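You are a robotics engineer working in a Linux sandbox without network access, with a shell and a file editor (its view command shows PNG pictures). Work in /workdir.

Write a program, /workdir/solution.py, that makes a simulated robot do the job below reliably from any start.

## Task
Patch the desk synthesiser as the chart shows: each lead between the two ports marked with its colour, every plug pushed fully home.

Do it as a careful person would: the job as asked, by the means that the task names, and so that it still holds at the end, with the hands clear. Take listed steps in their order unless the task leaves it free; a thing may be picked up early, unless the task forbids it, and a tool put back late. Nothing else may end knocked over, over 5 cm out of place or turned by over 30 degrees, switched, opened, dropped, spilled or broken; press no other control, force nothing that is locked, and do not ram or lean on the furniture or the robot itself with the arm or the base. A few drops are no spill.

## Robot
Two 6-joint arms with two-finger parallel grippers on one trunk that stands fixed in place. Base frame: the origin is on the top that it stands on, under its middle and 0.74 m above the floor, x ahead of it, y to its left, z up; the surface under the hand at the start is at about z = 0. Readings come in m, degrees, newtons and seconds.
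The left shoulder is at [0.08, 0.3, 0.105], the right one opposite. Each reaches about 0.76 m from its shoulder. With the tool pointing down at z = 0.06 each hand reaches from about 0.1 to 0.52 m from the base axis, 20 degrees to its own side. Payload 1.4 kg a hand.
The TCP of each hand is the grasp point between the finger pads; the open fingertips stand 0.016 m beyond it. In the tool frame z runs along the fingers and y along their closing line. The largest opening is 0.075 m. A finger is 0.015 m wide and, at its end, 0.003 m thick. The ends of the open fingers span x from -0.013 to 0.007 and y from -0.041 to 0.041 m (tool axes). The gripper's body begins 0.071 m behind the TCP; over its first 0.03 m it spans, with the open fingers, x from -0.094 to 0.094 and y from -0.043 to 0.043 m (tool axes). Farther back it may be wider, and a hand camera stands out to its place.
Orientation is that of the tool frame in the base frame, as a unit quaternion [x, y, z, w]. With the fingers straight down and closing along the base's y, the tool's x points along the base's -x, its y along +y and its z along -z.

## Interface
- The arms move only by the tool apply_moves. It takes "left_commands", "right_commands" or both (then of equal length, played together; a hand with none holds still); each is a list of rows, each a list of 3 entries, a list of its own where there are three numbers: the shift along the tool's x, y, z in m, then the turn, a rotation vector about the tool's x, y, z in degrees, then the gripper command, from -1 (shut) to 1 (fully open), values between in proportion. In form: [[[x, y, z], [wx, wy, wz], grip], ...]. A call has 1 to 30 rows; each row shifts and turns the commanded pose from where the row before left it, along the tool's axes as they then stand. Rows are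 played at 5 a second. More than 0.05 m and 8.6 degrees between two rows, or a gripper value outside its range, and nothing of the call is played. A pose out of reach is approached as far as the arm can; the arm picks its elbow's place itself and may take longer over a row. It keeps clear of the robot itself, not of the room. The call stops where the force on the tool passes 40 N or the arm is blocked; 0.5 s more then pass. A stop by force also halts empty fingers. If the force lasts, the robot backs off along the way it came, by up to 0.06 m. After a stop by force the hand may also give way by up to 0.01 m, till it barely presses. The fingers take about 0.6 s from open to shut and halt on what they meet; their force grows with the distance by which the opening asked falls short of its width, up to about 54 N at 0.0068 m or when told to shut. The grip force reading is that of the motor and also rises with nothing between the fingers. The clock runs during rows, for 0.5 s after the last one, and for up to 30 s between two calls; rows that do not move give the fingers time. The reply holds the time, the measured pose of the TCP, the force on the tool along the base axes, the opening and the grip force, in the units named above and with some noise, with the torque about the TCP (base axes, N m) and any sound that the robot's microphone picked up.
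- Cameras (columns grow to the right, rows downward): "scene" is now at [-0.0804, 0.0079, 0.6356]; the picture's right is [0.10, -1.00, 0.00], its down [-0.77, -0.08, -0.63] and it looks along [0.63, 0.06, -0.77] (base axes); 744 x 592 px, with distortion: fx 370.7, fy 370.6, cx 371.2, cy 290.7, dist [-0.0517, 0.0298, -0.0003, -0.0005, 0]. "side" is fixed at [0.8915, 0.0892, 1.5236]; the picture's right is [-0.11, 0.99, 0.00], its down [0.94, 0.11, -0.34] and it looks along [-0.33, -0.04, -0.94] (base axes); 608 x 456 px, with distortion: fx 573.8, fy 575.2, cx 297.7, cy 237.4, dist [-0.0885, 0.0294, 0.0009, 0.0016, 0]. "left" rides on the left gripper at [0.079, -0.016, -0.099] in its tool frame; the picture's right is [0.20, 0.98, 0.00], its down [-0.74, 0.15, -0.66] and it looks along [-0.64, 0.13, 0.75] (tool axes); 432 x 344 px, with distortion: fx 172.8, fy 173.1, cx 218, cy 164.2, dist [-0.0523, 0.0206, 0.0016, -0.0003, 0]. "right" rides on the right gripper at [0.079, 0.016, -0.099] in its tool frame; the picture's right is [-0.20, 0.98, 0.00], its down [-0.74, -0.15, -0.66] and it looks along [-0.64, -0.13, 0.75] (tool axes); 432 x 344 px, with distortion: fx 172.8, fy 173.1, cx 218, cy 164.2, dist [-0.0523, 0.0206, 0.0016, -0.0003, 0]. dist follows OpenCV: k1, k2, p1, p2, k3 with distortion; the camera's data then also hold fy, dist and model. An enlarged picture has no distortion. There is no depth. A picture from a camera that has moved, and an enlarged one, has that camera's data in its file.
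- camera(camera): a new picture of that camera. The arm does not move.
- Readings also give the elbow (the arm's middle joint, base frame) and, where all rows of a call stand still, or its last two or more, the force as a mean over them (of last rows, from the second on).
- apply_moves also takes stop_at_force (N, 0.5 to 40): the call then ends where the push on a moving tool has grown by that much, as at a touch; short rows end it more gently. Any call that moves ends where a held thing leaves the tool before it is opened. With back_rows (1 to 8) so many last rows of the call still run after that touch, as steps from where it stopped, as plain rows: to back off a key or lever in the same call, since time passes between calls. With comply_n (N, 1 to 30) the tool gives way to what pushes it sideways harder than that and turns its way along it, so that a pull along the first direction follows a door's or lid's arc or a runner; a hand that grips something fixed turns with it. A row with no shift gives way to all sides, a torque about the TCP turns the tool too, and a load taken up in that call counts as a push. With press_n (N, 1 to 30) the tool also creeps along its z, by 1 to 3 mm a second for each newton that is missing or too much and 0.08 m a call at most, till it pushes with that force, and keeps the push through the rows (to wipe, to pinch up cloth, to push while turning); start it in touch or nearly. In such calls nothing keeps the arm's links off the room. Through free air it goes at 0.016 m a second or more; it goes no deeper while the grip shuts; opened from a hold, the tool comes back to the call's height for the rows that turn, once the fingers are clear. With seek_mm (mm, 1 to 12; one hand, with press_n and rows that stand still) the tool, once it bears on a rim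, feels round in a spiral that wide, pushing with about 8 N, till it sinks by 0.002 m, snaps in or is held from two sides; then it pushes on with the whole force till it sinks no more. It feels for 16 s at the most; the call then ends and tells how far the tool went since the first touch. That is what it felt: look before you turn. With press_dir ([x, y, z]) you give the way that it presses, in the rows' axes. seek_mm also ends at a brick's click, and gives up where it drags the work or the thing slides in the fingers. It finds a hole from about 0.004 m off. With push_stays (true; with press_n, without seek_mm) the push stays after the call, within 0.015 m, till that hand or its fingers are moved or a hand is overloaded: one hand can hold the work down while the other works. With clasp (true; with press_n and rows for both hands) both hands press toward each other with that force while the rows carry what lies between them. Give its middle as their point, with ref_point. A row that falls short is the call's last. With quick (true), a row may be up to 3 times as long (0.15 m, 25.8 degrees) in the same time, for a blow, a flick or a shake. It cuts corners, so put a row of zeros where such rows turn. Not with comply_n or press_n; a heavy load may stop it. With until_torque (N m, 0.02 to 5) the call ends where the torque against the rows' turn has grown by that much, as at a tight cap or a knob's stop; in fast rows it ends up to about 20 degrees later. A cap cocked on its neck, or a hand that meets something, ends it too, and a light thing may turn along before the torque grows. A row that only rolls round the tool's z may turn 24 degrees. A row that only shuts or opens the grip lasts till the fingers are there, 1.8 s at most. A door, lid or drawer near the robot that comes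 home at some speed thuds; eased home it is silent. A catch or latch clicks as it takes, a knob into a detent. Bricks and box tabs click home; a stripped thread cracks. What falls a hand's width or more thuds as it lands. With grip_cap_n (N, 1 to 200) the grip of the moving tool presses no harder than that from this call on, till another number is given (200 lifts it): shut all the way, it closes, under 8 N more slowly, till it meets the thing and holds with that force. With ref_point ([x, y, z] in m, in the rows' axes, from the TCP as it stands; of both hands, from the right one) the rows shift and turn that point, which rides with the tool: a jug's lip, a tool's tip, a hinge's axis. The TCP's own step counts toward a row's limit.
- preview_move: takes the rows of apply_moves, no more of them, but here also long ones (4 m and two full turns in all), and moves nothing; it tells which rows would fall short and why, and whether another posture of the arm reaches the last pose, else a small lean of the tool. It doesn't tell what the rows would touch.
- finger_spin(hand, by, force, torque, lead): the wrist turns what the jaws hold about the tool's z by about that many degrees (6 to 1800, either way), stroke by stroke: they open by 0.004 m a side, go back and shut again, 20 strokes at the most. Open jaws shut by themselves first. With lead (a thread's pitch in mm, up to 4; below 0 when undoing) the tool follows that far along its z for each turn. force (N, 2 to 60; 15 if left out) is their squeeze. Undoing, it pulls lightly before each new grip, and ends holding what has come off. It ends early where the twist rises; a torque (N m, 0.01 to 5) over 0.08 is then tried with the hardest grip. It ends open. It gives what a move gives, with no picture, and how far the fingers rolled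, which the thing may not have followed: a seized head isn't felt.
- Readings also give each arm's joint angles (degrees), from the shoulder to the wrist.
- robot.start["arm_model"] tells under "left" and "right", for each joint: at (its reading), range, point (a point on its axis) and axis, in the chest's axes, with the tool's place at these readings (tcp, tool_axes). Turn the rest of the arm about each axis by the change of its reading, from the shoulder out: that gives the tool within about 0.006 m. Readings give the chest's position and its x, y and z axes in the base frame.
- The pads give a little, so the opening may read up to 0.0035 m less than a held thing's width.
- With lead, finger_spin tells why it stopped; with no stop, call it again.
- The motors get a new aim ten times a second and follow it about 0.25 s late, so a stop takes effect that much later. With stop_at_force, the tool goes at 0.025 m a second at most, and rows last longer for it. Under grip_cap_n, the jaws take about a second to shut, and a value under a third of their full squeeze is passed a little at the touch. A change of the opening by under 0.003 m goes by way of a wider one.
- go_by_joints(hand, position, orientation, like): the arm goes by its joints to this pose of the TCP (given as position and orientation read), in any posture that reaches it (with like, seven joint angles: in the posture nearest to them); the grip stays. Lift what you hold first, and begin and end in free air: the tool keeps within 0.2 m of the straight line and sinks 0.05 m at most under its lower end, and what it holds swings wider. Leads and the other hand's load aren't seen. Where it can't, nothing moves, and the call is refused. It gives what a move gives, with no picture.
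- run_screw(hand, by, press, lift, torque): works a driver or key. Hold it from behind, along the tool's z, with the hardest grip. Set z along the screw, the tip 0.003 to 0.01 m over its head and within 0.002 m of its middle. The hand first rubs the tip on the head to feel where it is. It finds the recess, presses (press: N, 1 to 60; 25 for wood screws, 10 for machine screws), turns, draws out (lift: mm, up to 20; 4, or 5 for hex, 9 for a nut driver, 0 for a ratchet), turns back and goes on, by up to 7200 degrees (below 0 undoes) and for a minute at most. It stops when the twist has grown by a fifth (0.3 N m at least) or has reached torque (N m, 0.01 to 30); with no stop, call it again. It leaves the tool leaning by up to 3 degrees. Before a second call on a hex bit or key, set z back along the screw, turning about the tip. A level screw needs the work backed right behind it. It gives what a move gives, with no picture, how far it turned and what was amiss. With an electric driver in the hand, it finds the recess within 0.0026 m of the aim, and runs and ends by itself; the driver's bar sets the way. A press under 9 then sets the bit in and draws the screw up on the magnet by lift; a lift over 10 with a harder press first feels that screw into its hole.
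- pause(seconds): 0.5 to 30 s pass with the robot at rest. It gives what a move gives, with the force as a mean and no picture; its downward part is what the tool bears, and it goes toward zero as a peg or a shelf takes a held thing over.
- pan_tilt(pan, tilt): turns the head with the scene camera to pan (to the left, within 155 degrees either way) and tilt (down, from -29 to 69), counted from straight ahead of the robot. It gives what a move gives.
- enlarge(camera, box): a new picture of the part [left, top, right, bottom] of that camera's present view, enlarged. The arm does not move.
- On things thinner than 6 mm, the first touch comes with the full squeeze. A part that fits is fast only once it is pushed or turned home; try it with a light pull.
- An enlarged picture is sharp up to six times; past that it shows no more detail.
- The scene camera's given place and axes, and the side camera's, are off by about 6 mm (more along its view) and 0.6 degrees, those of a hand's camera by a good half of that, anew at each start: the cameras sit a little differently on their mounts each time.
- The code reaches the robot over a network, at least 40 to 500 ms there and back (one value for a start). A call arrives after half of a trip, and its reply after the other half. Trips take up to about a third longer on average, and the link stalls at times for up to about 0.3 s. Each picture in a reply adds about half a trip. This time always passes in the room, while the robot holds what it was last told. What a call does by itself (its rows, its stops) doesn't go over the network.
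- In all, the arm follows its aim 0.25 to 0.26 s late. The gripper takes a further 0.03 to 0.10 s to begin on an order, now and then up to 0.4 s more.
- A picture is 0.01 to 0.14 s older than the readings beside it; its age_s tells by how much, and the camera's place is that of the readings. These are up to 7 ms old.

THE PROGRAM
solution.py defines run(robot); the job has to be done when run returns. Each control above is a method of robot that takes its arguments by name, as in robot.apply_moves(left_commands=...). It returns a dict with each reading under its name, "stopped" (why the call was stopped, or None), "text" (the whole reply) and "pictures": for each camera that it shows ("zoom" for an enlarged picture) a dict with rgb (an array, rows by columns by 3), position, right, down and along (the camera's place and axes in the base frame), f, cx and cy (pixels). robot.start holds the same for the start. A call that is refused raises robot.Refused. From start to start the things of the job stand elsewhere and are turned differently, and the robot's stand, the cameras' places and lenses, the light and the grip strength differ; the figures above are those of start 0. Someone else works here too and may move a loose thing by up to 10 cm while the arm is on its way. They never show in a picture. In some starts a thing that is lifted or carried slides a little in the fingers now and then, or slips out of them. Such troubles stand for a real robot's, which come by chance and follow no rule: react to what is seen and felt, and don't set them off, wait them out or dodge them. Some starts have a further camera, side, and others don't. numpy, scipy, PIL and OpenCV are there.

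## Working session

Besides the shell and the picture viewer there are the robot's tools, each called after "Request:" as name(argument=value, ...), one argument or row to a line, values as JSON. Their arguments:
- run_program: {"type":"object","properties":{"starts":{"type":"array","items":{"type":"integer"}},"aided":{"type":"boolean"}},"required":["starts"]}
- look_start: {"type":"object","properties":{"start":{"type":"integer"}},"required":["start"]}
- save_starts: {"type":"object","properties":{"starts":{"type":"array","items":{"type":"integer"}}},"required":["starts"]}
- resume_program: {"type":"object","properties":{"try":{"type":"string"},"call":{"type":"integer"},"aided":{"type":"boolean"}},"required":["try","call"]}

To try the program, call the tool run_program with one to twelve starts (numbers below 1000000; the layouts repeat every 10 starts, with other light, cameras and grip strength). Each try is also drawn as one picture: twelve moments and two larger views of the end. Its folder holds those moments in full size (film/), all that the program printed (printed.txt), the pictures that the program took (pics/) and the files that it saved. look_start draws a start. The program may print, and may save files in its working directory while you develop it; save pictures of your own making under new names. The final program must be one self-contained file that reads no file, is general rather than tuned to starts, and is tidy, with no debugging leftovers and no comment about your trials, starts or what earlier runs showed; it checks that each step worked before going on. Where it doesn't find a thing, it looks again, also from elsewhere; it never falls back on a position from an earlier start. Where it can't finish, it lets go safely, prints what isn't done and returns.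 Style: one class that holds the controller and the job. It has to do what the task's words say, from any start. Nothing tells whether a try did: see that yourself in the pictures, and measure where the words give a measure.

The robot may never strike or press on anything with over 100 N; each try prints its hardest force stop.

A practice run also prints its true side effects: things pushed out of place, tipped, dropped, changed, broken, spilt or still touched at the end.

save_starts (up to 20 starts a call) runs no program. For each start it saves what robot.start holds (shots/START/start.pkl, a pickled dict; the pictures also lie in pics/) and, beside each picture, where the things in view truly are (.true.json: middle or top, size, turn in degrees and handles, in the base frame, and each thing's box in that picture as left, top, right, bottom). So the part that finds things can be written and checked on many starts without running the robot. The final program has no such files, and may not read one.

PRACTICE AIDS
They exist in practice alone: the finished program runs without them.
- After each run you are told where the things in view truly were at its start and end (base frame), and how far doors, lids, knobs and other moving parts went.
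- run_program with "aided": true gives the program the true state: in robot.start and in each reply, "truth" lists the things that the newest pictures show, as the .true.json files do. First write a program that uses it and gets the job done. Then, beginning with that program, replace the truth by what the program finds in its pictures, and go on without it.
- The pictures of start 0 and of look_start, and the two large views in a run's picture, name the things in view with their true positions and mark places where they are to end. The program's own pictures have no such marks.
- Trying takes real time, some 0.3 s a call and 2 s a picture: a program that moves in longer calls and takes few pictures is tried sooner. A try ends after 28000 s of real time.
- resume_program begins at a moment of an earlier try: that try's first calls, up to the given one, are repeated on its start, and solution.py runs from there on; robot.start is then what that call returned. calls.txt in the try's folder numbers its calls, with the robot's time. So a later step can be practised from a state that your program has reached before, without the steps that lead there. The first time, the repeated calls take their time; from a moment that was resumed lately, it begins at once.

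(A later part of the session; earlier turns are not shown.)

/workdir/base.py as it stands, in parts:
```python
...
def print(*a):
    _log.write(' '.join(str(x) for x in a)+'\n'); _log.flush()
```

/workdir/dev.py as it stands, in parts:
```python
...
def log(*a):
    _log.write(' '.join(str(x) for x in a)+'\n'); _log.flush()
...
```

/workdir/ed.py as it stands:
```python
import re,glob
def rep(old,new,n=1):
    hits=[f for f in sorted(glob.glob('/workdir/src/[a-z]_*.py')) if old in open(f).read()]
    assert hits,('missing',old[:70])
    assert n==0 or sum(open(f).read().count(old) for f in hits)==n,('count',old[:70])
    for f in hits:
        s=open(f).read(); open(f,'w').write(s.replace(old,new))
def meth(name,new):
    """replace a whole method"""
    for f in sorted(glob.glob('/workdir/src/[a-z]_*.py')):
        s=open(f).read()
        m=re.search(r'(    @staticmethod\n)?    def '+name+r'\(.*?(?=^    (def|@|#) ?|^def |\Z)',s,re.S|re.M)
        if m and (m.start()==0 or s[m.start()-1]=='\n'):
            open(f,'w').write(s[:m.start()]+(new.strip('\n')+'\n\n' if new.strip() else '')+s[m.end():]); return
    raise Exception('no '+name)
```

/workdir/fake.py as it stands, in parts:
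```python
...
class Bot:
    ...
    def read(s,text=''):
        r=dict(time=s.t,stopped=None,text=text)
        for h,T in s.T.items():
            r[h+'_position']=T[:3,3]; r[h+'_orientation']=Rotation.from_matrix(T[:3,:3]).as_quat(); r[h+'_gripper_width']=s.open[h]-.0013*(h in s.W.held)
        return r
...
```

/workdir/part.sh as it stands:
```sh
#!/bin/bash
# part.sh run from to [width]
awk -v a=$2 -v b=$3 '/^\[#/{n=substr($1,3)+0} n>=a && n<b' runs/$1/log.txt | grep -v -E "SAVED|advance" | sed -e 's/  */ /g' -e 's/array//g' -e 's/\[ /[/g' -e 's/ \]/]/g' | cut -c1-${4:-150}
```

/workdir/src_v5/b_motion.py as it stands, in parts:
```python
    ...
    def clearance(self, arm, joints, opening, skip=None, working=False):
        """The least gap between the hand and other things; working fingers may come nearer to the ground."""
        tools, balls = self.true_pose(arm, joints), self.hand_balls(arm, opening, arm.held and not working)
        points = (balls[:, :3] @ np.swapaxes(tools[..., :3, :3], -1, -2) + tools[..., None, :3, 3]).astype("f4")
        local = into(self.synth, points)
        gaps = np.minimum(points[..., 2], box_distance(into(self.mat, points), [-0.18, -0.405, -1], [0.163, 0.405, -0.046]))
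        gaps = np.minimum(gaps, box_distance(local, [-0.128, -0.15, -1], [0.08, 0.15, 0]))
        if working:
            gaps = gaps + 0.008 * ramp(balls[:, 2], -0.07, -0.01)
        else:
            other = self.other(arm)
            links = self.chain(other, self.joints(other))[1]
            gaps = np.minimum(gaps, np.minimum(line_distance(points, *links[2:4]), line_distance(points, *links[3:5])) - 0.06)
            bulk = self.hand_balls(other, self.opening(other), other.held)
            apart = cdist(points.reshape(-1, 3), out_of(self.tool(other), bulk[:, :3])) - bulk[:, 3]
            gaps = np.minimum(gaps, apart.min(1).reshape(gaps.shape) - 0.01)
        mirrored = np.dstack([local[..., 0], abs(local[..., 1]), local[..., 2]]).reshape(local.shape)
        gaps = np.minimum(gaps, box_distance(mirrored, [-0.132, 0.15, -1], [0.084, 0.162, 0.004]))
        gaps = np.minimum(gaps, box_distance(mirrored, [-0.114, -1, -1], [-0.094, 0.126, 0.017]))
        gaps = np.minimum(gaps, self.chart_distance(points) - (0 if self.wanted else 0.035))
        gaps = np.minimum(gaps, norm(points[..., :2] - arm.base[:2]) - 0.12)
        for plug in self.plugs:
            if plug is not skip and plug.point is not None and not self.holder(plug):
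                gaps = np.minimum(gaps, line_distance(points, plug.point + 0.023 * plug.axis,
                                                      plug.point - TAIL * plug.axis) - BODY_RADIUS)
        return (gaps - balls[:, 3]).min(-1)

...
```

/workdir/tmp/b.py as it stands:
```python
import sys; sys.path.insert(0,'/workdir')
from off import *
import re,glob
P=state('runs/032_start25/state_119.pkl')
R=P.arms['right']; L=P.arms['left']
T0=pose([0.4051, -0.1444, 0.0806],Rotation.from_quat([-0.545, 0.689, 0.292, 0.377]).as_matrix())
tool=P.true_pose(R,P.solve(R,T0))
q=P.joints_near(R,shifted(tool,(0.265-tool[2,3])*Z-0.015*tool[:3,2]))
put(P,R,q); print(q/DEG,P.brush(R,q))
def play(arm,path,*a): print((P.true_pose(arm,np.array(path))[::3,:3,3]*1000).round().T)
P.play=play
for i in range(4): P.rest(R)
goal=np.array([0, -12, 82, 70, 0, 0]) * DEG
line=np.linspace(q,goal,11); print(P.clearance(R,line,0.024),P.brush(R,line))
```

```bash
cd /workdir && cat > p1.py <<'E'
from ed import *
rep('''np.dstack([local[..., 0], abs(local[..., 1]), local[..., 2]]).reshape(local.shape)''','''np.where(Y, abs(local), local)''')
E
python3 p1.py && python3 tmp/b.py | tail -4; ./part.sh 032_start25 250 300 150 | grep -v "reg \|fit\|hanging" | head -50
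```

```text
[[ 401.  401.  401.  400.  398.  396.  393.  390.  387.  386.]
 [-159. -165. -177. -195. -216. -238. -260. -278. -292. -300.]
 [ 273.  270.  265.  259.  253.  248.  245.  244.  244.  244.]]
[0.1089 0.1222 0.1204 0.1065 0.0935 0.0818 0.0716 0.0634 0.0575 0.054  0.053 ] [0. 0. 0. 0. 0. 0. 0. 0. 0. 0. 0.]
[#290 t528 r1025] stir left
 steer 291 [1.2 -2. -5.9] moved [4.4 -1.5 0.4] lag [-0.3 -0.7 0.7 -0.9 -0.1 0.2] F [1.0, 0.4, -0.4]
 steer 292 [-3.2 -0.5 -6.4] moved [-3.6 -1. -8.1] lag [-0.2 -0.9 0.5 -0.7 -0.3 0.1] F [2.8, -1.8, 0.9]
 glide 295 l z 110 lag [-0. -1.2 0.6 -0.6 -0. -0.] F [5.5, -2.7, 0.2] held
 steer 296 [-1.2 -0.5 3.4] moved [-0.6 0.3 3.3] lag [-0.2 -1. 0.4 -0.5 -0.1 0.2] F [5.0, -2.6, 0.5]
 held [0.5 0.1 11.9] slant 52.6 skew -1.6 ('miss', ([2. , 1.2, 6.])) True q [-29. 25. 74. 29. -30. 31.]
 steer 299 [-0.4 -0.8 -0.9] moved [-3.9 -1.2 -0.6] lag [0.2 -0.1 -1. 0.5 -0.6 -0.1] F [-2.2, 0.6, -1.7]
 steer 300 [3.4 0.4 -2.3] moved [1.8 -1.3 5.8] lag [0.4 0.8 -1.1 0.6 -0.6 0.1] F [-3.9, 1.2, -1.0]
 steer 301 [1.6 1.7 -9.1] moved [1.6 0.6 -5.8] lag [0.5 0.9 -0.7 0.4 -0.6 0.3] F [-4.3, 1.3, 0.0]
 steer 302 [0. 1.1 -3.3] moved [0.3 0.4 -0.5] lag [0.6 0.9 -0.2 0. -0.7 0.5] F [-3.6, 1.4, 0.4]
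 steer 303 [-0.3 0.7 -2.9] moved [0.2 0.8 -4.9] lag [0.4 0.5 0. -0.1 -0.5 0.5] F [-0.5, 0.5, 1.8]
 steer 304 [-0.5 -0.2 -0.9] moved [-0.9 0.5 -3.2] lag [0.3 0.3 0.1 -0.4 -0.2 0.5] F [0.8, -1.1, 0.7]
 steer 305 [0.4 -0.7 -0.7] moved [1. 0.2 -1.5] lag [0.1 0.2 0.2 -0.5 0. 0.4] F [-1.1, -0.2, 0.7]
 steer 306 [-0.6 -0.9 -3.3] moved [-1.2 -1.6 -2.5] lag [0.2 0.1 0.5 -0.9 0.1 0.4] F [1.8, -0.4, 1.4]
 dip True
 held [0.2 0.2 11.8] slant 52.4 skew 0.1 ('miss', ([1.5, 0.2, -5.6])) False q [-29. 27. 74. 28. -31. 31.]
 glide 309 l z 120 lag [0.1 0.1 -0.8 0.5 -0.9 -0.1] F [0.6, -1.7, -0.4] held
 steer 310 [0.8 -0.2 -6.8] moved [0.1 -2. 1.4] lag [0.4 0.3 0.5 -0.8 -0.6 -0.2] F [-0.8, -0.6, 1.3]
 steer 311 [0.7 1.7 -8.2] moved [0.8 1.6 -6.1] lag [0.3 0.5 0.5 -0.6 -0.2 -0.3] F [1.7, -0.6, 2.5]
 held [0.6 -0.2 11.8] slant 52.5 skew -1.1 ('miss', ([-1.7, -2. , 9.7])) True q [-29. 27. 71. 33. -33. 30.]
 steer 314 [0.8 1.3 -4.6] moved [0.1 0.9 -6.2] lag [0.3 0.3 0.6 -0.7 -0.1 0.4] F [3.9, -1.8, 1.2]
 steer 315 [0.7 0.4 -0.5] moved [0.4 0.7 -3.2] lag [0.3 0.2 0.2 -0.4 -0.2 0.6] F [3.5, -0.9, 1.6]
 steer 316 [0.3 -0.3 -1.3] moved [0.4 -0.5 0.1] lag [0.3 0.2 0.5 -0.8 -0.2 0.6] F [4.2, -2.0, 1.8]
 steer 317 [-0.1 0.2 -4.3] moved [1.1 0.3 -2.4] lag [0.2 0.3 0.7 -0.7 -0.1 0.6] F [5.9, -2.2, 3.6]
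 steer 318 [-1.2 -0.1 -5.9] moved [-0.9 -0.7 -0.9] lag [0.2 0.8 0.6 -0.3 0.2 0.6] F [2.2, -0.1, 4.5]
 steer 319 [-0.3 0.6 -5.] moved [0.7 1.4 -0.5] lag [-0. 1.3 0.4 0.2 0.5 0.5] F [-4.0, 2.6, 1.9]
 bear 320 -1.5 tip [512.2 -22.8 7.7] F [6.1, -2.4, 0.4]
 dip False
 steer 321 [-3.7 2.5 -3.2] moved [-3.4 4.7 -4.] lag [-0.3 -0.3 -1.1 0.9 -0.1 0.3] F [2.3, -1.4, -1.8]
 steer 322 [-0.3 -2.2 -1.3] moved [-1. -1.2 -0.2] lag [-0.4 -0. -1.2 0.7 0.1 0.3] F [-0.6, 0.0, -2.2]
 steer 323 [0.7 -1.1 -2.1] moved [-1.2 -2.7 -0.9] lag [-0. 0.1 -1.1 0.3 -0.4 0.3] F [0.1, 0.4, -1.1]
 steer 324 [2. 1.6 -1.1] moved [-0. 0.3 0.6] lag [0.2 0.3 -0.8 -0.2 -0.3 0.2] F [-3.2, 1.5, -0.6]
 steer 325 [2. 1.4 -1.8] moved [0.5 0. 0.] lag [0.4 0.5 -0.8 -0.4 -0.3 0.1] F [-2.8, 1.8, -1.1]
 steer 326 [1.5 1.4 -1.8] moved [1.2 0.8 0.7] lag [0.5 0.7 -0.7 -0.6 -0.3 0.] F [-3.8, 1.4, -0.7]
 steer 327 [0.3 0.5 -2.5] moved [1.3 0.3 -0.8] lag [0.4 0.8 -0.6 -0.4 -0.3 -0.] F [0.2, -1.1, 0.8]
 steer 328 [-1. 0.3 -4.6] moved [1. -0.9 -1.7] lag [0.5 0.6 0.2 -0.6 -0.4 -0.] F [1.2, -0.7, 2.9]
 bear 329 -1.5 tip [511.1 -21.3 4.4] F [3.0, -1.0, -0.5]
 dip False
```

```bash
cd /workdir && cat > en.py <<'E'
"""entry attempts"""
import re,glob,sys
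for d in sorted(glob.glob(f'runs/{sys.argv[1]}_*')):
    out=[]; L=open(d+'/log.txt').read().split('\n'); dip=False
    for l in L:
        m=re.match(r'\[#(\d+).*\] enter (\w+) (\d+)',l)
        if m: out.append(f'{m[1]}{m[2][0]}{m[3]}:')
        m=re.search(r'fit \[(\d+)',l)
        if m: n=m[1]
        if 'dip False' in l: out[-1]+='f'
        if 'dip True' in l: dip=True
        m=re.search(r"held .*'miss', \w*\(\[(.*)\]\)\) (\w+)",l)
        if m and dip:
            dip=False; x,y,z=map(float,m[1].split(','))
            out[-1]+= '+' if m[2]=='True' and z<-3 and (x*x+y*y)**.5<3.5 else (f'[S{n}]' if m[2]=='False' else f'[{n} {x},{y},{z}]')
    print(d.split('start')[-1],len(out),' '.join(o for o in out if not o.endswith(':+')))
E
python3 en.py 032; cat src/d_plugs.py
```

```text
20 10 300l3:f+ 349r1:ff+ 470r8:f+ 527l9:f+ 878r5:
21 18 87r3:ff+ 250l10:f[S279][S293]+ 412l12:f+ 683l9:f+ 880l8:[S900][S915]ffff 1018l8:fff[S1063]f[S1089]f[S1110] 1161l8:[S1177]ff[S1210][S1223] 1237l14:fffff+
22 14 322r1:f+ 545l6:ff+ 608r5:ff+ 756r7:ff+ 954l12:f+
23 15 87r3:f+ 129l13:f+ 472r8:f+ 619l6:fff+
24 15 154l13:f+ 434l9:f+ 645r5:f+
25 16 141r3:f+ 249l10:[S268]f[S288][S307]ff 369l10:[S386]f[S414][S429][S441] 482l10:[S498]ff[S537][550 0.8,0.1,-2.9] 559l9:f+ 602l10:[S622]ff[S664][S683] 692l9:f+ 730l10:[S747][S760]f[S792][S805] 814l9:ff+ 865l10:[S884][S898][S915]f[S941] 950l9:fff+ 1012l10:[S1025]f[S1051]f[S1075][S1088]
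26 14 116r10:ff+ 171l13:[185 3.1,-7.0,-5.0]f[208 3.6,-7.6,-4.7]+ 532l9:ff+ 630l6:fffffff+ 753r5:f+ 1096l12:ff+
27 16 89r4:f+ 171l13:ff+ 443l9:fff+ 589l6:fff+ 848r7:f+ 900l14:[920 1.7,-3.8,-6.8]f[944 1.7,-5.8,-6.1][S965]ff 1037l14:ff+
28 14 83r4:ff+ 293l3:fff+ 579l6:f+ 747r2:ff+ 808r7:ff+
29 14 114l13:f+ 338r1:f+ 522l9:f+ 660r5:f+
    # Seeing plugs

    @staticmethod
    def colour_map(rgb, colour, leeway=1):
        """How much each pixel looks like the lead's colour, from 0 to 1."""
        hue, saturation, value = cv2.split(cv2.cvtColor(rgb, cv2.COLOR_RGB2HSV))
        if COLOURS[colour] is None:
            return ramp(saturation, 0.36, 0.2) * ramp(value, 0.15, 0.7)
        middle, spread, least = COLOURS[colour]
        off = abs((hue - middle + 180) % 360 - 180) / spread
        return ramp(off, 1.3 * leeway, 0.7 / leeway) * ramp(saturation, least - 0.08, least + 0.1) * ramp(value, 0.05, 0.14)

    def layers(self, view, colour, blur):
        """The view's colours and its likeness to the lead, blurred by so many pixels."""
        key = colour, max(round(2 * np.log2(blur)), -1)
        if key not in view.layers:
            layers = np.dstack([np.sqrt(view.rgb), self.colour_map(view.rgb, colour)]).astype(np.float32)
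            view.layers[key] = cv2.GaussianBlur(layers, (0, 0), 2 ** (key[1] / 2))
        return view.layers[key]

    @staticmethod
    def outline(points, axes, eye):
        """Samples of plugs' outlines as seen from the eye: place, outward direction, station."""
        sides = ([(t, BODY_RADIUS) for t in np.linspace(-0.002, 0.002 - BODY, 8)]
                 + [(t, SHAFT_RADIUS) for t in np.linspace(0.006, SHAFT - 0.003, 7)]
                 + [(-0.033, 0.00375), (-0.036, 0.0033)])
        rims = ([(-0.0001, 0.0068, a, 1) for a in (35, 50, 130, 145)]
                + [(0.0001 - BODY, 0.0068, a, -1) for a in (30, 40, 140, 150)]
                + [(SHAFT - 0.0029, SHAFT_RADIUS, a, 1) for a in range(45, 136, 15)])
        station, radius, angle, end = np.array([(*side, a, 0) for side in sides for a in (0, 180)] + rims).T
        axes = axes[..., None, :]
        middles = points[..., None, :] + station[:, None] * axes
        ray = unit(eye - middles)
        across = unit(np.cross(axes, ray))
        depth = np.cross(across, axes) * -np.sign(dot(ray, axes) * end)[..., None]
        cos, sin = np.cos(angle * DEG)[:, None], np.sin(angle * DEG)[:, None]
        lengthwise = np.cross(ray, across) * end[:, None]
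        rounded = station[:, None] > 0
        outward = unit(across * cos * np.where(rounded, 1, abs(dot(ray, axes))[..., None] + 1e-6) + lengthwise * sin)
        return middles + radius[:, None] * np.where(rounded, outward, across * cos + depth * sin), outward, station

    def hidden(self, view, points):
        """Which points a hand, an arm, the synthesiser or the picture's edge hides."""
        eye = view.frame[:3, 3]
        steps = np.cumsum(np.linspace(0.001, 0.008, 20) if view.camera in HANDS else np.linspace(0.001, 0.028, 32))
        sight = points[..., None, :] + unit(eye - points)[..., None, :] * steps[:, None]
        blocked = box_distance(into(self.synth, sight), [-0.128, -0.16, -0.05], [0.08, 0.16, 0]) < 0
        for arm, tool, opening in view.hands:
            x, y, z = np.moveaxis(into(tool, sight), -1, 0)
            back, out = 0.018 - z, abs(y) - opening / 2
            within = (back > 0) & (back < 0.18) & (x < 0.008) & (x > np.maximum(-0.009 - 1.2 * back, -0.096))
            blocked |= within & np.where(back < 0.075, (out > -0.0008) & (out < 0.005 + 0.35 * back), abs(y) < 0.045)
            if view.camera != arm.hand:
                links = self.chain(arm, self.solve(arm, tool))[1][1:5]
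                for start, end in zip(links, links[1:]):
                    blocked |= line_distance(sight, start, end) < 0.035
        return blocked.any(-1) | ~in_picture(view, points)

    def edge_strength(self, colour, inner, outer, station):
        """How much pairs of samples just inside and outside an outline speak for it."""
        contrast = norm(inner[..., :3] - outer[..., :3])
        likeness = inner[..., 3] * (1 - (0.8 if COLOURS[colour] else 0.2) * outer[..., 3])
        metal = 1 - inner[..., 3] * (0.8 if COLOURS[colour] else 0)
        return contrast / (contrast + 0.06) * np.where(station > 0, metal, likeness)

    def edge_samples(self, view, colour, points, axes, gap):
        """Samples at a gap inside and outside the outlines of supposed plugs, and their stations."""
        places, outward, station = self.outline(points, axes, view.frame[:3, 3])
        layers = self.layers(view, colour, 0.45 * gap * view.f / max(into(view.frame, points)[..., 2].mean(), 0.05))
        shown = in_picture(view, places + 2 * gap * outward)[..., None]
        return *(sample(view, layers, places + side * gap * outward) * shown for side in (-1, 1)), station

    def plug_scores(self, view, colour, points, axes, gap):
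        """The edge strength along the outlines of supposed plugs, with gap as the tolerance.

        On the desk, only its darkness tells a shaft from a white cable.
        """
        inner, outer, station = self.edge_samples(view, colour, points, axes, gap)
        scores = self.edge_strength(colour, inner, outer, station)
        if not COLOURS[colour] and points[..., 2].mean() < ALOFT:
            layers = self.layers(view, colour, 0.001 * view.f / norm(points - view.frame[:3, 3]).mean())
            light = sample(view, layers, points[..., None, :] + station[:, None] * axes[..., None, :])[..., :3].min(-1)
            darker = ramp(light[..., BODY_SIDES].max(-1, keepdims=True) - light, 0.05, 0.17)
            scores *= np.where(station > 0, 0.2 + 0.8 * darker, 1)
        return scores

    def hanging_scores(self, view, colour, points, axis, gap):
        """How well supposed plugs stand out from any background: even in colour, with both sides showing."""
        inner, outer, station = self.edge_samples(view, colour, points, axis, gap)
        edges = self.edge_strength(colour, inner, outer, station)
        scores = 0.3 + edges[..., SHOULDER.start:].mean(-1)
        for part in (BODY_SIDES, SHAFT_SIDES):
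            sides = inner[..., part, :3].reshape(points.shape[:-1] + (-1, 2, 3))
            even = 1 / (1 + (norm(sides - np.median(sides, -3, keepdims=True)) / 0.08) ** 2)
            scores = scores * np.sqrt((edges[..., part].reshape(even.shape) * even).prod(-1)).mean(-1)
        return scores

    def held_scores(self, view, colour, points, axes):
        """How well supposed plugs show by what stands out of the fingers: an even shaft, its tip and its shoulder."""
        inner, outer, _ = self.edge_samples(view, colour, points, axes, 0.0011)
        edges = 1 - 1 / (1 + (norm((inner - outer)[..., :3]) / 0.06) ** 2)
        coloured = edges * (inner[..., 3] if COLOURS[colour] else 0.5 + 0.5 * inner[..., 3])
        metal = edges - 0.8 * coloured if COLOURS[colour] else edges
        shaft = inner[:, SHAFT_SIDES, :3].reshape(len(points), -1, 2, 3)
        sides = metal[:, SHAFT_SIDES].reshape(shaft.shape[:3]) / (1 + (norm(shaft - np.median(shaft, 1)[:, None]) / 0.1) ** 2)
        tip = edges[:, TIP] / (1 + (norm(inner[:, TIP, :3] - shaft[:, -1:].mean(2)) / 0.15) ** 2)
        return sides.prod(2).mean(1) * (1 + tip.mean(1) + coloured[:, SHOULDER].mean(1)) / 2 + 0.3 * coloured[:, BODY_SIDES].mean(1)

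    def scatter_fit(self, views, colour, place, spread):
        """The plug pose that fits best among those that place makes of parameters round zero."""
        tries = self.random.normal(size=(700, len(spread))) * spread
        for gap, width in ((0.0022, 0.35), (0.0016, 0.18), (0.001, 0.08), (0.0007, 0)):
            points, axes = place(tries)
            scores = sum(self.plug_scores(view, colour, points, axes, gap).mean(-1) for view in views)
            best = tries[np.argsort(-scores)[:12]]
            tries = np.r_[best, np.repeat(best, 25, 0) + self.random.normal(size=(300, len(spread))) * spread * width]
        return points[scores.argmax()], axes[scores.argmax()]

    def edge_fit(self, views, colour, point, axis, ties=(), drift=np.zeros(3), slack=0.0005, reach=0.0012):
        """Fits a plug to the edges near its outline; returns point, axis, drift and scores.

        A tie (station, normal, offset, tolerance) keeps a point of the axis near a plane.
        The drift, about as large as slack, is how far off a hand's camera sees the plug.
        """
        def seen_at(view):
            return point + drift * (view.camera in HANDS)

        offsets = np.arange(-34, 35) * 0.0001
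        shown = [~self.hidden(view, self.outline(seen_at(view), axis, view.frame[:3, 3])[0]) for view in views]
        for width in np.r_[np.geomspace(reach, 0.00025, 9), 0.00025]:
            rows = [np.eye(9)[6:] / slack, np.eye(9)[:6] / np.repeat([0.003, 0.1, 1], 3), [np.r_[0 * X, axis, 0 * X] * 1e4]]
            sides = [-drift / slack, np.zeros(7)]
            for station, normal, offset, tolerance in ties:
                rows.append([np.r_[normal, station * normal, 0 * X] / tolerance])
                sides.append([(offset - (point + station * axis) @ normal) / tolerance])
            for view, seen in zip(views, shown):
                places, outward, station = self.outline(seen_at(view), axis, view.frame[:3, 3])
                pixel = norm(point - view.frame[:3, 3]) / view.f
                lag = 2 * int(np.clip(round(1.2 * pixel / 0.0001), 3, 10))
                profile = sample(view, self.layers(view, colour, 0.7),
                                 places[:, None] + outward[:, None] * offsets[:, None])
                middles = offsets[lag // 2:-lag // 2]
                contrast = norm(profile[:, :-lag, :3] - profile[:, lag:, :3])
                weight = self.edge_strength(colour, profile[:, :-lag], profile[:, lag:], station[:, None]) ** 2
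                weight *= np.exp(-0.5 * (middles / max(width, pixel)) ** 2)
                shift = (weight * contrast) @ middles / ((weight * contrast).sum(1) + 1e-9)
                trust = np.sqrt(weight.max(1)) * seen / (0.0002 + 0.5 * pixel)
                rows.append(np.c_[outward, station[:, None] * outward, outward * (view.camera in HANDS)] * trust[:, None])
                sides.append(1.3 * shift * trust)
            change = np.linalg.lstsq(np.concatenate(rows), np.concatenate(sides), rcond=None)[0]
            point, axis, drift = point + change[:3], unit(axis + change[3:6]), drift + change[6:]
        scores = np.array([self.plug_scores(view, colour, seen_at(view), axis, 0.0007) for view in views]) * shown
        body, shaft = (scores[:, part].sum() / max(np.array(shown)[:, part].sum(), 8)
                       for part in (station < 0, station > 0))
        return SimpleNamespace(point=point, axis=axis, drift=drift, body=body, shaft=shaft, score=body ** 0.6 * shaft ** 0.4)

    def ground(self, points):
        """The height of the desk, the mat or the panel under the points."""
        on_mat = box_distance(into(self.mat, points)[..., :2], [-0.18, -0.405], [0.163, 0.405]) < 0
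        on_panel = box_distance(into(self.synth, points)[..., :2], [-0.128, -0.16], [0.08, 0.16]) < 0
        return np.where(on_panel, PANEL_Z, MAT_Z * on_mat)

    def blobs(self, view, colour, middle, reach):
        """Where things of the colour and as thick as a plug's body would rest on the desk."""
        offsets = np.arange(-reach, reach, 0.001)
        points = grid(offsets, offsets, [0])[:, :, 0] + middle
        layers = sample(view, self.layers(view, colour, 0.7), points)
        likeness = layers[..., 3] * (1 if COLOURS[colour] else 2 * layers[..., :3].min(-1) ** 2)
        thick, wide = (cv2.morphologyEx(likeness, cv2.MORPH_OPEN, cv2.getStructuringElement(cv2.MORPH_ELLIPSE, (k, k)))
                       for k in (9, 29))
        strength = cv2.GaussianBlur(thick - wide, (0, 0), 6)
        peaks = (strength == cv2.dilate(strength, np.ones((15, 15)))) & (strength > 0.08)
        eye = view.frame[:3, 3]
        rays = (points[peaks] - eye)[:, None]
        sight = eye + rays * (np.arange(0.07, 0.0065, -0.001)[:, None] - eye[2]) / rays[..., 2:]
        resting = sight[np.arange(len(rays)), np.argmax(sight[..., 2] < self.ground(sight) + BODY_RADIUS + 0.0005, 1)]
        able = (into(self.mat, resting)[:, 0] < 0.17) & (self.chart_distance(resting) > 0.02)
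        if not COLOURS[colour]:
            able &= resting[:, 2] < 0.03
        return resting[able & ~self.hidden(view, resting)]

    def likely_plugs(self, view, colour, middle, reach):
        """For each blob, the plug lying or leaning there whose outline shows best."""
        tries = grid([-0.005, 0, 0.005], [-0.002, 0.002], [0], HEADINGS[::2], [0, 0.6]).reshape(-1, 5)
        guesses = []
        for resting in self.blobs(view, colour, middle, reach):
            scores = self.plug_scores(view, colour, *self.leaning(view, resting, tries), 0.0025).mean(-1)
            guesses.append(SimpleNamespace(camera=view.camera, resting=resting, score=scores.max()))
        return guesses

    @staticmethod
    def leaning(view, resting, tries):
        """Plugs seen at a resting place, from shifts along, across and up, heading and dip."""
        along, across, up, heading, dip = tries.T
        level, ray = turn(Z, heading), view.frame[:3, 3] - resting
        axes = (level @ turn(Y, dip))[..., 0]
        rise = np.maximum(0.044 * abs(np.sin(dip)) - 0.005, 0) + np.maximum(up, 0)
        return (resting + (along + BODY / 2)[:, None] * axes + across[:, None] * level[..., 1]
                + rise[:, None] * ray / ray[2]), axes

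    def spot_plugs(self, colour, guesses, found):
        """Takes a close look at the best guesses and adds the loose plugs that show, up to two."""
        for guess in sorted(guesses, key=lambda guess: -guess.score)[:5]:
            eye = self.camera_frame(guess.camera)[:3, 3]
            if len(found) == 2 or guess.score < 0.25:
                break
            if any(line_distance(self.middle(each), eye, guess.resting) < 0.014 for each in found):
                continue
            fit = self.fit_on_ray(self.look(guess.camera, guess.resting, 0.065), colour, guess.resting)
            if (fit.score > 0.42 and fit.body > (0.4 if COLOURS[colour] else 0.5)
                    and all(norm(self.middle(fit) - self.middle(each)) > 0.012 for each in found)):
                found.append(fit)

    def fit_on_ray(self, view, colour, resting):
        """Fits a plug whose body shows in the view as if it rested at this place."""
        tries = grid(np.linspace(-0.009, 0.009, 5), [-0.003, 0, 0.003], [0], HEADINGS[::2], [0, 0.5, 1]).reshape(-1, 5)
        scores = self.plug_scores(view, colour, *self.leaning(view, resting, tries), 0.002).mean(-1)
        flat, fits = tries[:, 4] == 0, []
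        ahead = np.cos(tries[:, 3] - tries[np.argmax(scores * flat), 3]) > 0
        for group, dip in ((flat & ahead, 0.1), (flat & ~ahead, 0.1), (~flat, 0.3)):
            best = tries[np.argmax(scores * group)]
            start = self.scatter_fit([view], colour, lambda change: self.leaning(view, resting, best + change),
                                     np.array([0.003, 0.002, 0.012, 0.15, dip]))
            fits.append(self.rested([view], colour, self.edge_fit([view], colour, *start)))
        return max(fits, key=lambda fit: fit.score)

    def rested(self, views, colour, fit, slack=0.0005):
        """Refits a loose plug as resting on what is under it: flat, unless a tilt fits clearly better."""
        stations = np.array([SHAFT - 0.001, 0, -BODY])
        points = fit.point + stations[:, None] * fit.axis
        rest = self.ground(points) + norm(fit.axis[:2]) * np.array([SHAFT_RADIUS, BODY_RADIUS, BODY_RADIUS])
        lowest = np.argmin(points[:, 2] - rest)
        if abs(points[lowest, 2] - rest[lowest]) > 0.015:
            return fit
        tilted = self.edge_fit(views, colour, fit.point, fit.axis, [(stations[lowest], Z, rest[lowest], 0.001)], fit.drift, slack)
        rays, height = points - views[0].frame[:3, 3], self.ground(self.middle(fit)) + BODY_RADIUS
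        points = points + rays * (height - points[:, 2:]) / rays[:, 2:]
        flat = self.edge_fit(views, colour, points[1], unit(points[0] - points[2]),
                             [(station, Z, height, 0.00005) for station in (0, -BODY)], fit.drift, slack)
        return flat if flat.score > 0.93 * tilted.score else tilted

    @staticmethod
    def middle(plug):
        return plug.point - plug.axis * BODY / 2
```

```bash
cd /workdir && cat show.py; S=250 python3 show.py 6 032_start21:280-280 032_start21:901-901 032_start25:269-269 032_start26:176-176 032_start26:186-186 032_start26:209-209 032_start27:905-907 032_start27:921-921 032_start27:945-945; ./part.sh 032_start26 169 209 190 | grep "held\|reg\|fit" | grep -v glide;  ./part.sh 032_start27 898 946 190 | grep "held\|reg\|fit" | grep -v glide
```

```text
"""show.py cols run:from-to[:step] ..."""
from off import *
import sys
ims=[]; size=int(os.environ.get('S',250))
for a in sys.argv[2:]:
  run,rng,*st=a.split(':'); lo,hi=map(int,rng.split('-'))
  for f in [f for f in sorted(glob.glob(f'runs/{run}/fits/*')) if lo<=int(f.split('/')[-1][:4])<=hi][::int(st[0]) if st else 1]:
    P,kind,vs,args,truth=load(f)
    for fit in args[-1]:
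        for v in vs:
            g=SimpleNamespace(**fit.__dict__); g.point=g.point+getattr(g,'drift',0)*(v.camera in HANDS)
            im=draw(P,v,[g],size=size); cv2.putText(im,run.split('start')[1]+':'+f.split('/')[-1][:4],(2,size-5),0,.5,(0,255,255)); ims.append(im)
tools.mont(ims,'tmp/o.png',int(sys.argv[1]))
 fit [170] c [0.4427 0.1929 0.2367] ax [0.1 -0.01 -1.] tilt 6 dr [-0.1 0. -0.] sc 0.59 0.81 [([0.457, 0.198, 0.237], 5)]
 held [-4.1 -0.4 18.3] slant 53.0 skew 0.1 True q [2. 15. 55. 86. -50. 63.]
 reg 175 15 [0.4 0.2 0.4]
 fit [175, 176] c [0.4383 0.1331 0.1143] ax [0.02 0. -1.] tilt 1 dr [-0.1 -0. 0.1] sc 0.55 0.73 [([0.452, 0.139, 0.114], 1)]
 held [-4.1 -0.4 17.8] slant 53.6 skew 0.1 ('miss', ([1.8, 3.1, 25.3])) True q [-7. 16. 80. 60. -48. 58.]
 reg 178 12 [0.5 -0. 0.1]
 fit [178, 179] c [0.4378 0.1309 0.0961] ax [0.01 -0.03 -1.] tilt 2 dr [-0.3 0.1 -0.2] sc 0.48 0.64 [([0.452, 0.137, 0.096], 1)]
 held [-3.7 -0.5 17.9] slant 51.2 skew 0.5 ('miss', ([1.1, -0.3, 7.1])) True q [-7. 18. 82. 59. -48. 58.]
 reg 185 11 [0.4 -0.2 -0.5]
 fit [185, 186] c [0.4377 0.1286 0.0835] ax [0.07 -0.16 -0.98] tilt 10 dr [-0.1 -0.1 0.2] sc 0.50 0.64 [([0.451, 0.135, 0.082], 3)]
 held [-3.5 -0.7 15.9] slant 41.4 skew 2.0 ('miss', ([3.1, -7. , -5.])) True q [-8. 19. 83. 57. -46. 58.]
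 reg 190 15 [0.4 0.1 0.3]
 fit [190, 191] c [0.4362 0.1308 0.0963] ax [-0.09 0.19 -0.98] tilt 12 dr [-0.1 0.3 -0.2] sc 0.65 0.79 [([0.45, 0.136, 0.097], 13)]
 held [-3.4 -0.2 17.4] slant 53.4 skew -0.4 ('miss', ([-4.1, 7.1, 8.1])) True q [-11. 23. 70. 72. -37. 58.]
 reg 208 11 [0.7 0.3 0.2]
 fit [208, 209] c [0.437 0.1293 0.0835] ax [0.11 -0.2 -0.97] tilt 13 dr [-0.1 -0.1 0.2] sc 0.54 0.68 [([0.451, 0.136, 0.083], 1)]
 held [-3.3 -0.8 15.7] slant 40.7 skew 2.3 ('miss', ([3.6, -7.6, -4.7])) True q [-7. 17. 87. 53. -48. 58.]
 fit [899] c [0.4331 0.1382 0.2327] ax [-0.01 0.02 -1.] tilt 1 dr [0.2 0.1 -0.] sc 0.45 0.73 [([0.444, 0.142, 0.233], 1)]
 held [3. 0.6 3.9] slant 56.8 skew 0.1 True q [-7. 16. 54. 84. -54. 61.]
 reg 904 6 [-0.7 0.3 -0.2]
 fit [904, 905] c [0.4824 0.1333 0.1059] ax [-0.03 0.11 -0.99] tilt 6 dr [0.2 0. 0.] sc 0.25 0.14 [([0.494, 0.138, 0.106], 1)]
 held [1.9 0.5 5.] slant 62.2 skew 0.2 ('miss', ([-5.4, 2.9, 17.1])) True q [-6. 25. 71. 59. -55. 61.]
 reg 909 6 [-0.7 -0.5 -0.6]
 fit [909, 910] c [0.4864 0.1307 0.0949] ax [-0.02 0.07 -1.] tilt 4 dr [0.3 0.1 0.1] sc 0.21 0.13 [([0.498, 0.139, 0.095], 6)]
 held [0.2 0.6 9.2] slant 66.5 skew -0.0 ('miss', ([-1.1, -1. , 6.])) True q [-4. 24. 78. 49. -61. 60.]
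 reg 920 0 [0. 0. 0.]
 fit [920] c [0.4872 0.1325 0.0821] ax [0.03 -0.07 -1.] tilt 4 dr [0.2 0.1 -0.] sc 0.26 0.15 [([0.498, 0.142, 0.082], 11)]
 held [0.1 0.6 9.2] slant 62.8 skew 1.1 ('miss', ([1.7, -3.8, -6.8])) True q [-2. 25. 83. 42. -66. 60.]
 reg 925 6 [-0.3 0.2 -0.3]
 fit [925, 926] c [0.4857 0.133 0.0954] ax [-0.01 -0.02 -1.] tilt 1 dr [0.4 0.1 0.1] sc 0.21 0.14 [([0.497, 0.143, 0.096], 6)]
 held [0.3 0.9 9.9] slant 61.7 skew 0.3 ('miss', ([-1.4, -1.7, 6.4])) True q [-3. 24. 77. 51. -62. 61.]
 reg 944 2 [-0.6 -0.7 0.6]
 fit [944] c [0.4879 0.1263 0.0828] ax [0.01 0.06 -1.] tilt 3 dr [0.3 0.1 0.] sc 0.24 0.21 [([0.498, 0.139, 0.082], 6)]
 held [-2.4 0.9 13.1] slant 65.8 skew 1.2 ('miss', ([1.7, -5.8, -6.1])) True q [-4. 25. 80. 47. -62. 61.]
```

View /workdir/tmp/o.png

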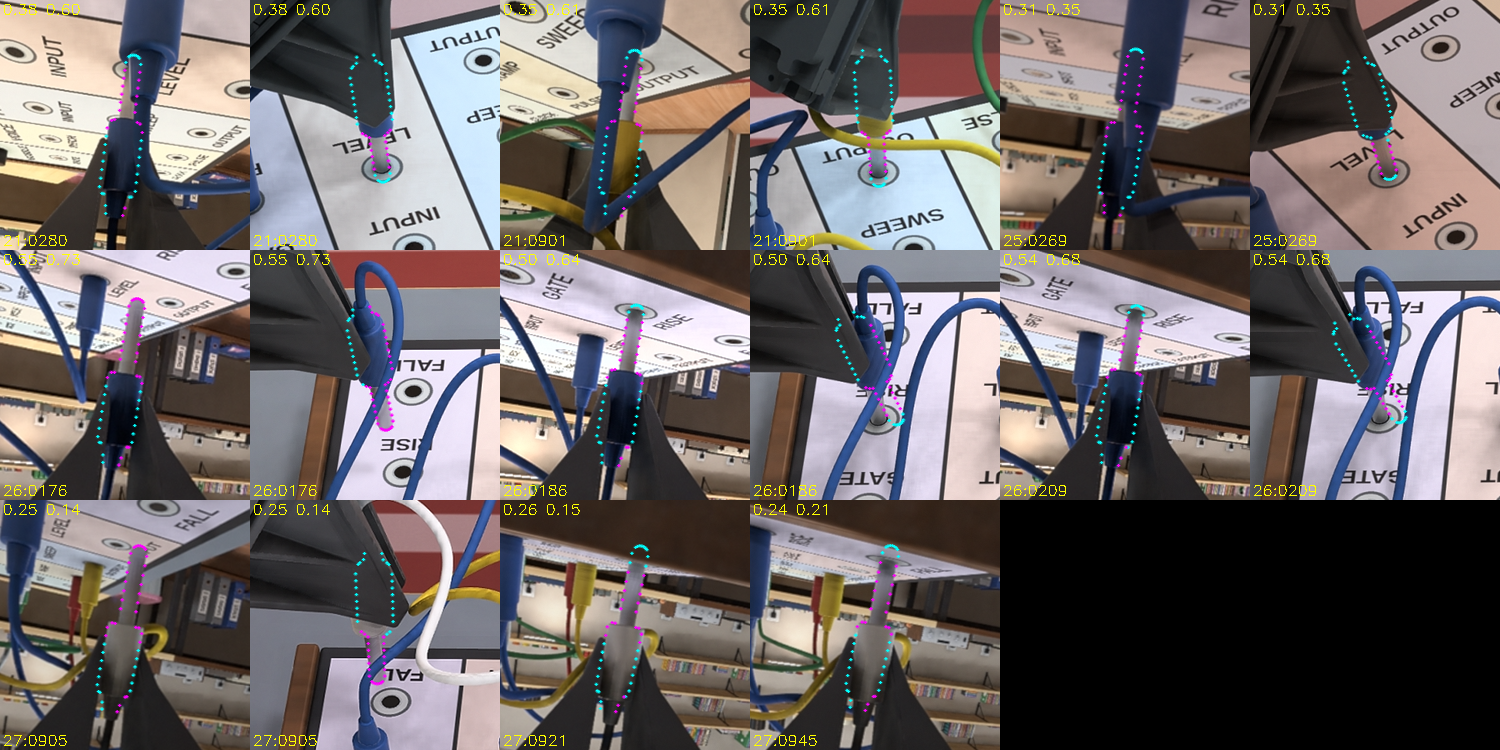

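```bash
cd /workdir && cat > tmp/b.py <<'E'
import re,glob,sys,collections
C=collections.Counter()
for d in sorted(glob.glob('runs/02[2-9]_*')+glob.glob('runs/03[0-2]_*')):
    try: L=open(d+'/log.txt').read().split('\n')
    except: continue
    dip=False
    for l in L:
        m=re.search(r'fit \[(\d+).*sc [\d. ]+ (\[.*)',l)
        if m: n,t=m[1],eval(m[2])
        if 'dip True' in l: dip=True
        m=re.search(r"held .*'miss', \w*\(\[(.*)\]\)\) (\w+)",l)
        if m and dip:
            dip=False; x,y,z=map(float,m[1].split(','))
            ok=m[2]!='False' and z<-3 and (x*x+y*y)**.5<3.5
            if not t: continue
            tin=t[0][0][2]<0.0865 and t[0][1]<13
            C[ok,tin]+=1
            if not tin: print(d[5:],n,ok,m[2],x,y,z,t)
print(C)
E
python3 tmp/b.py
```

```text
028_start2 399 True True 0.0 -0.2 -5.8 [([0.451, 0.02, 0.09], 1)]
032_start23 1092 True True 0.4 -0.7 -5.5 [([0.399, 0.016, 0.222], 2)]
032_start25 386 False False 1.8 0.8 -2.0 [([0.504, -0.017, 0.087], 2)]
032_start25 683 False False 0.3 -1.0 -1.8 [([0.504, -0.018, 0.087], 2)]
032_start25 884 False False -1.2 -1.0 -1.8 [([0.504, -0.019, 0.087], 1)]
032_start25 1051 False False -2.0 -1.1 -1.4 [([0.503, -0.018, 0.088], 2)]
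032_start27 965 False False 0.9 -1.3 1.6 [([0.496, 0.147, 0.082], 22)]
Counter({(True, True): 216, (False, True): 56, (False, False): 5, (True, False): 2})
```

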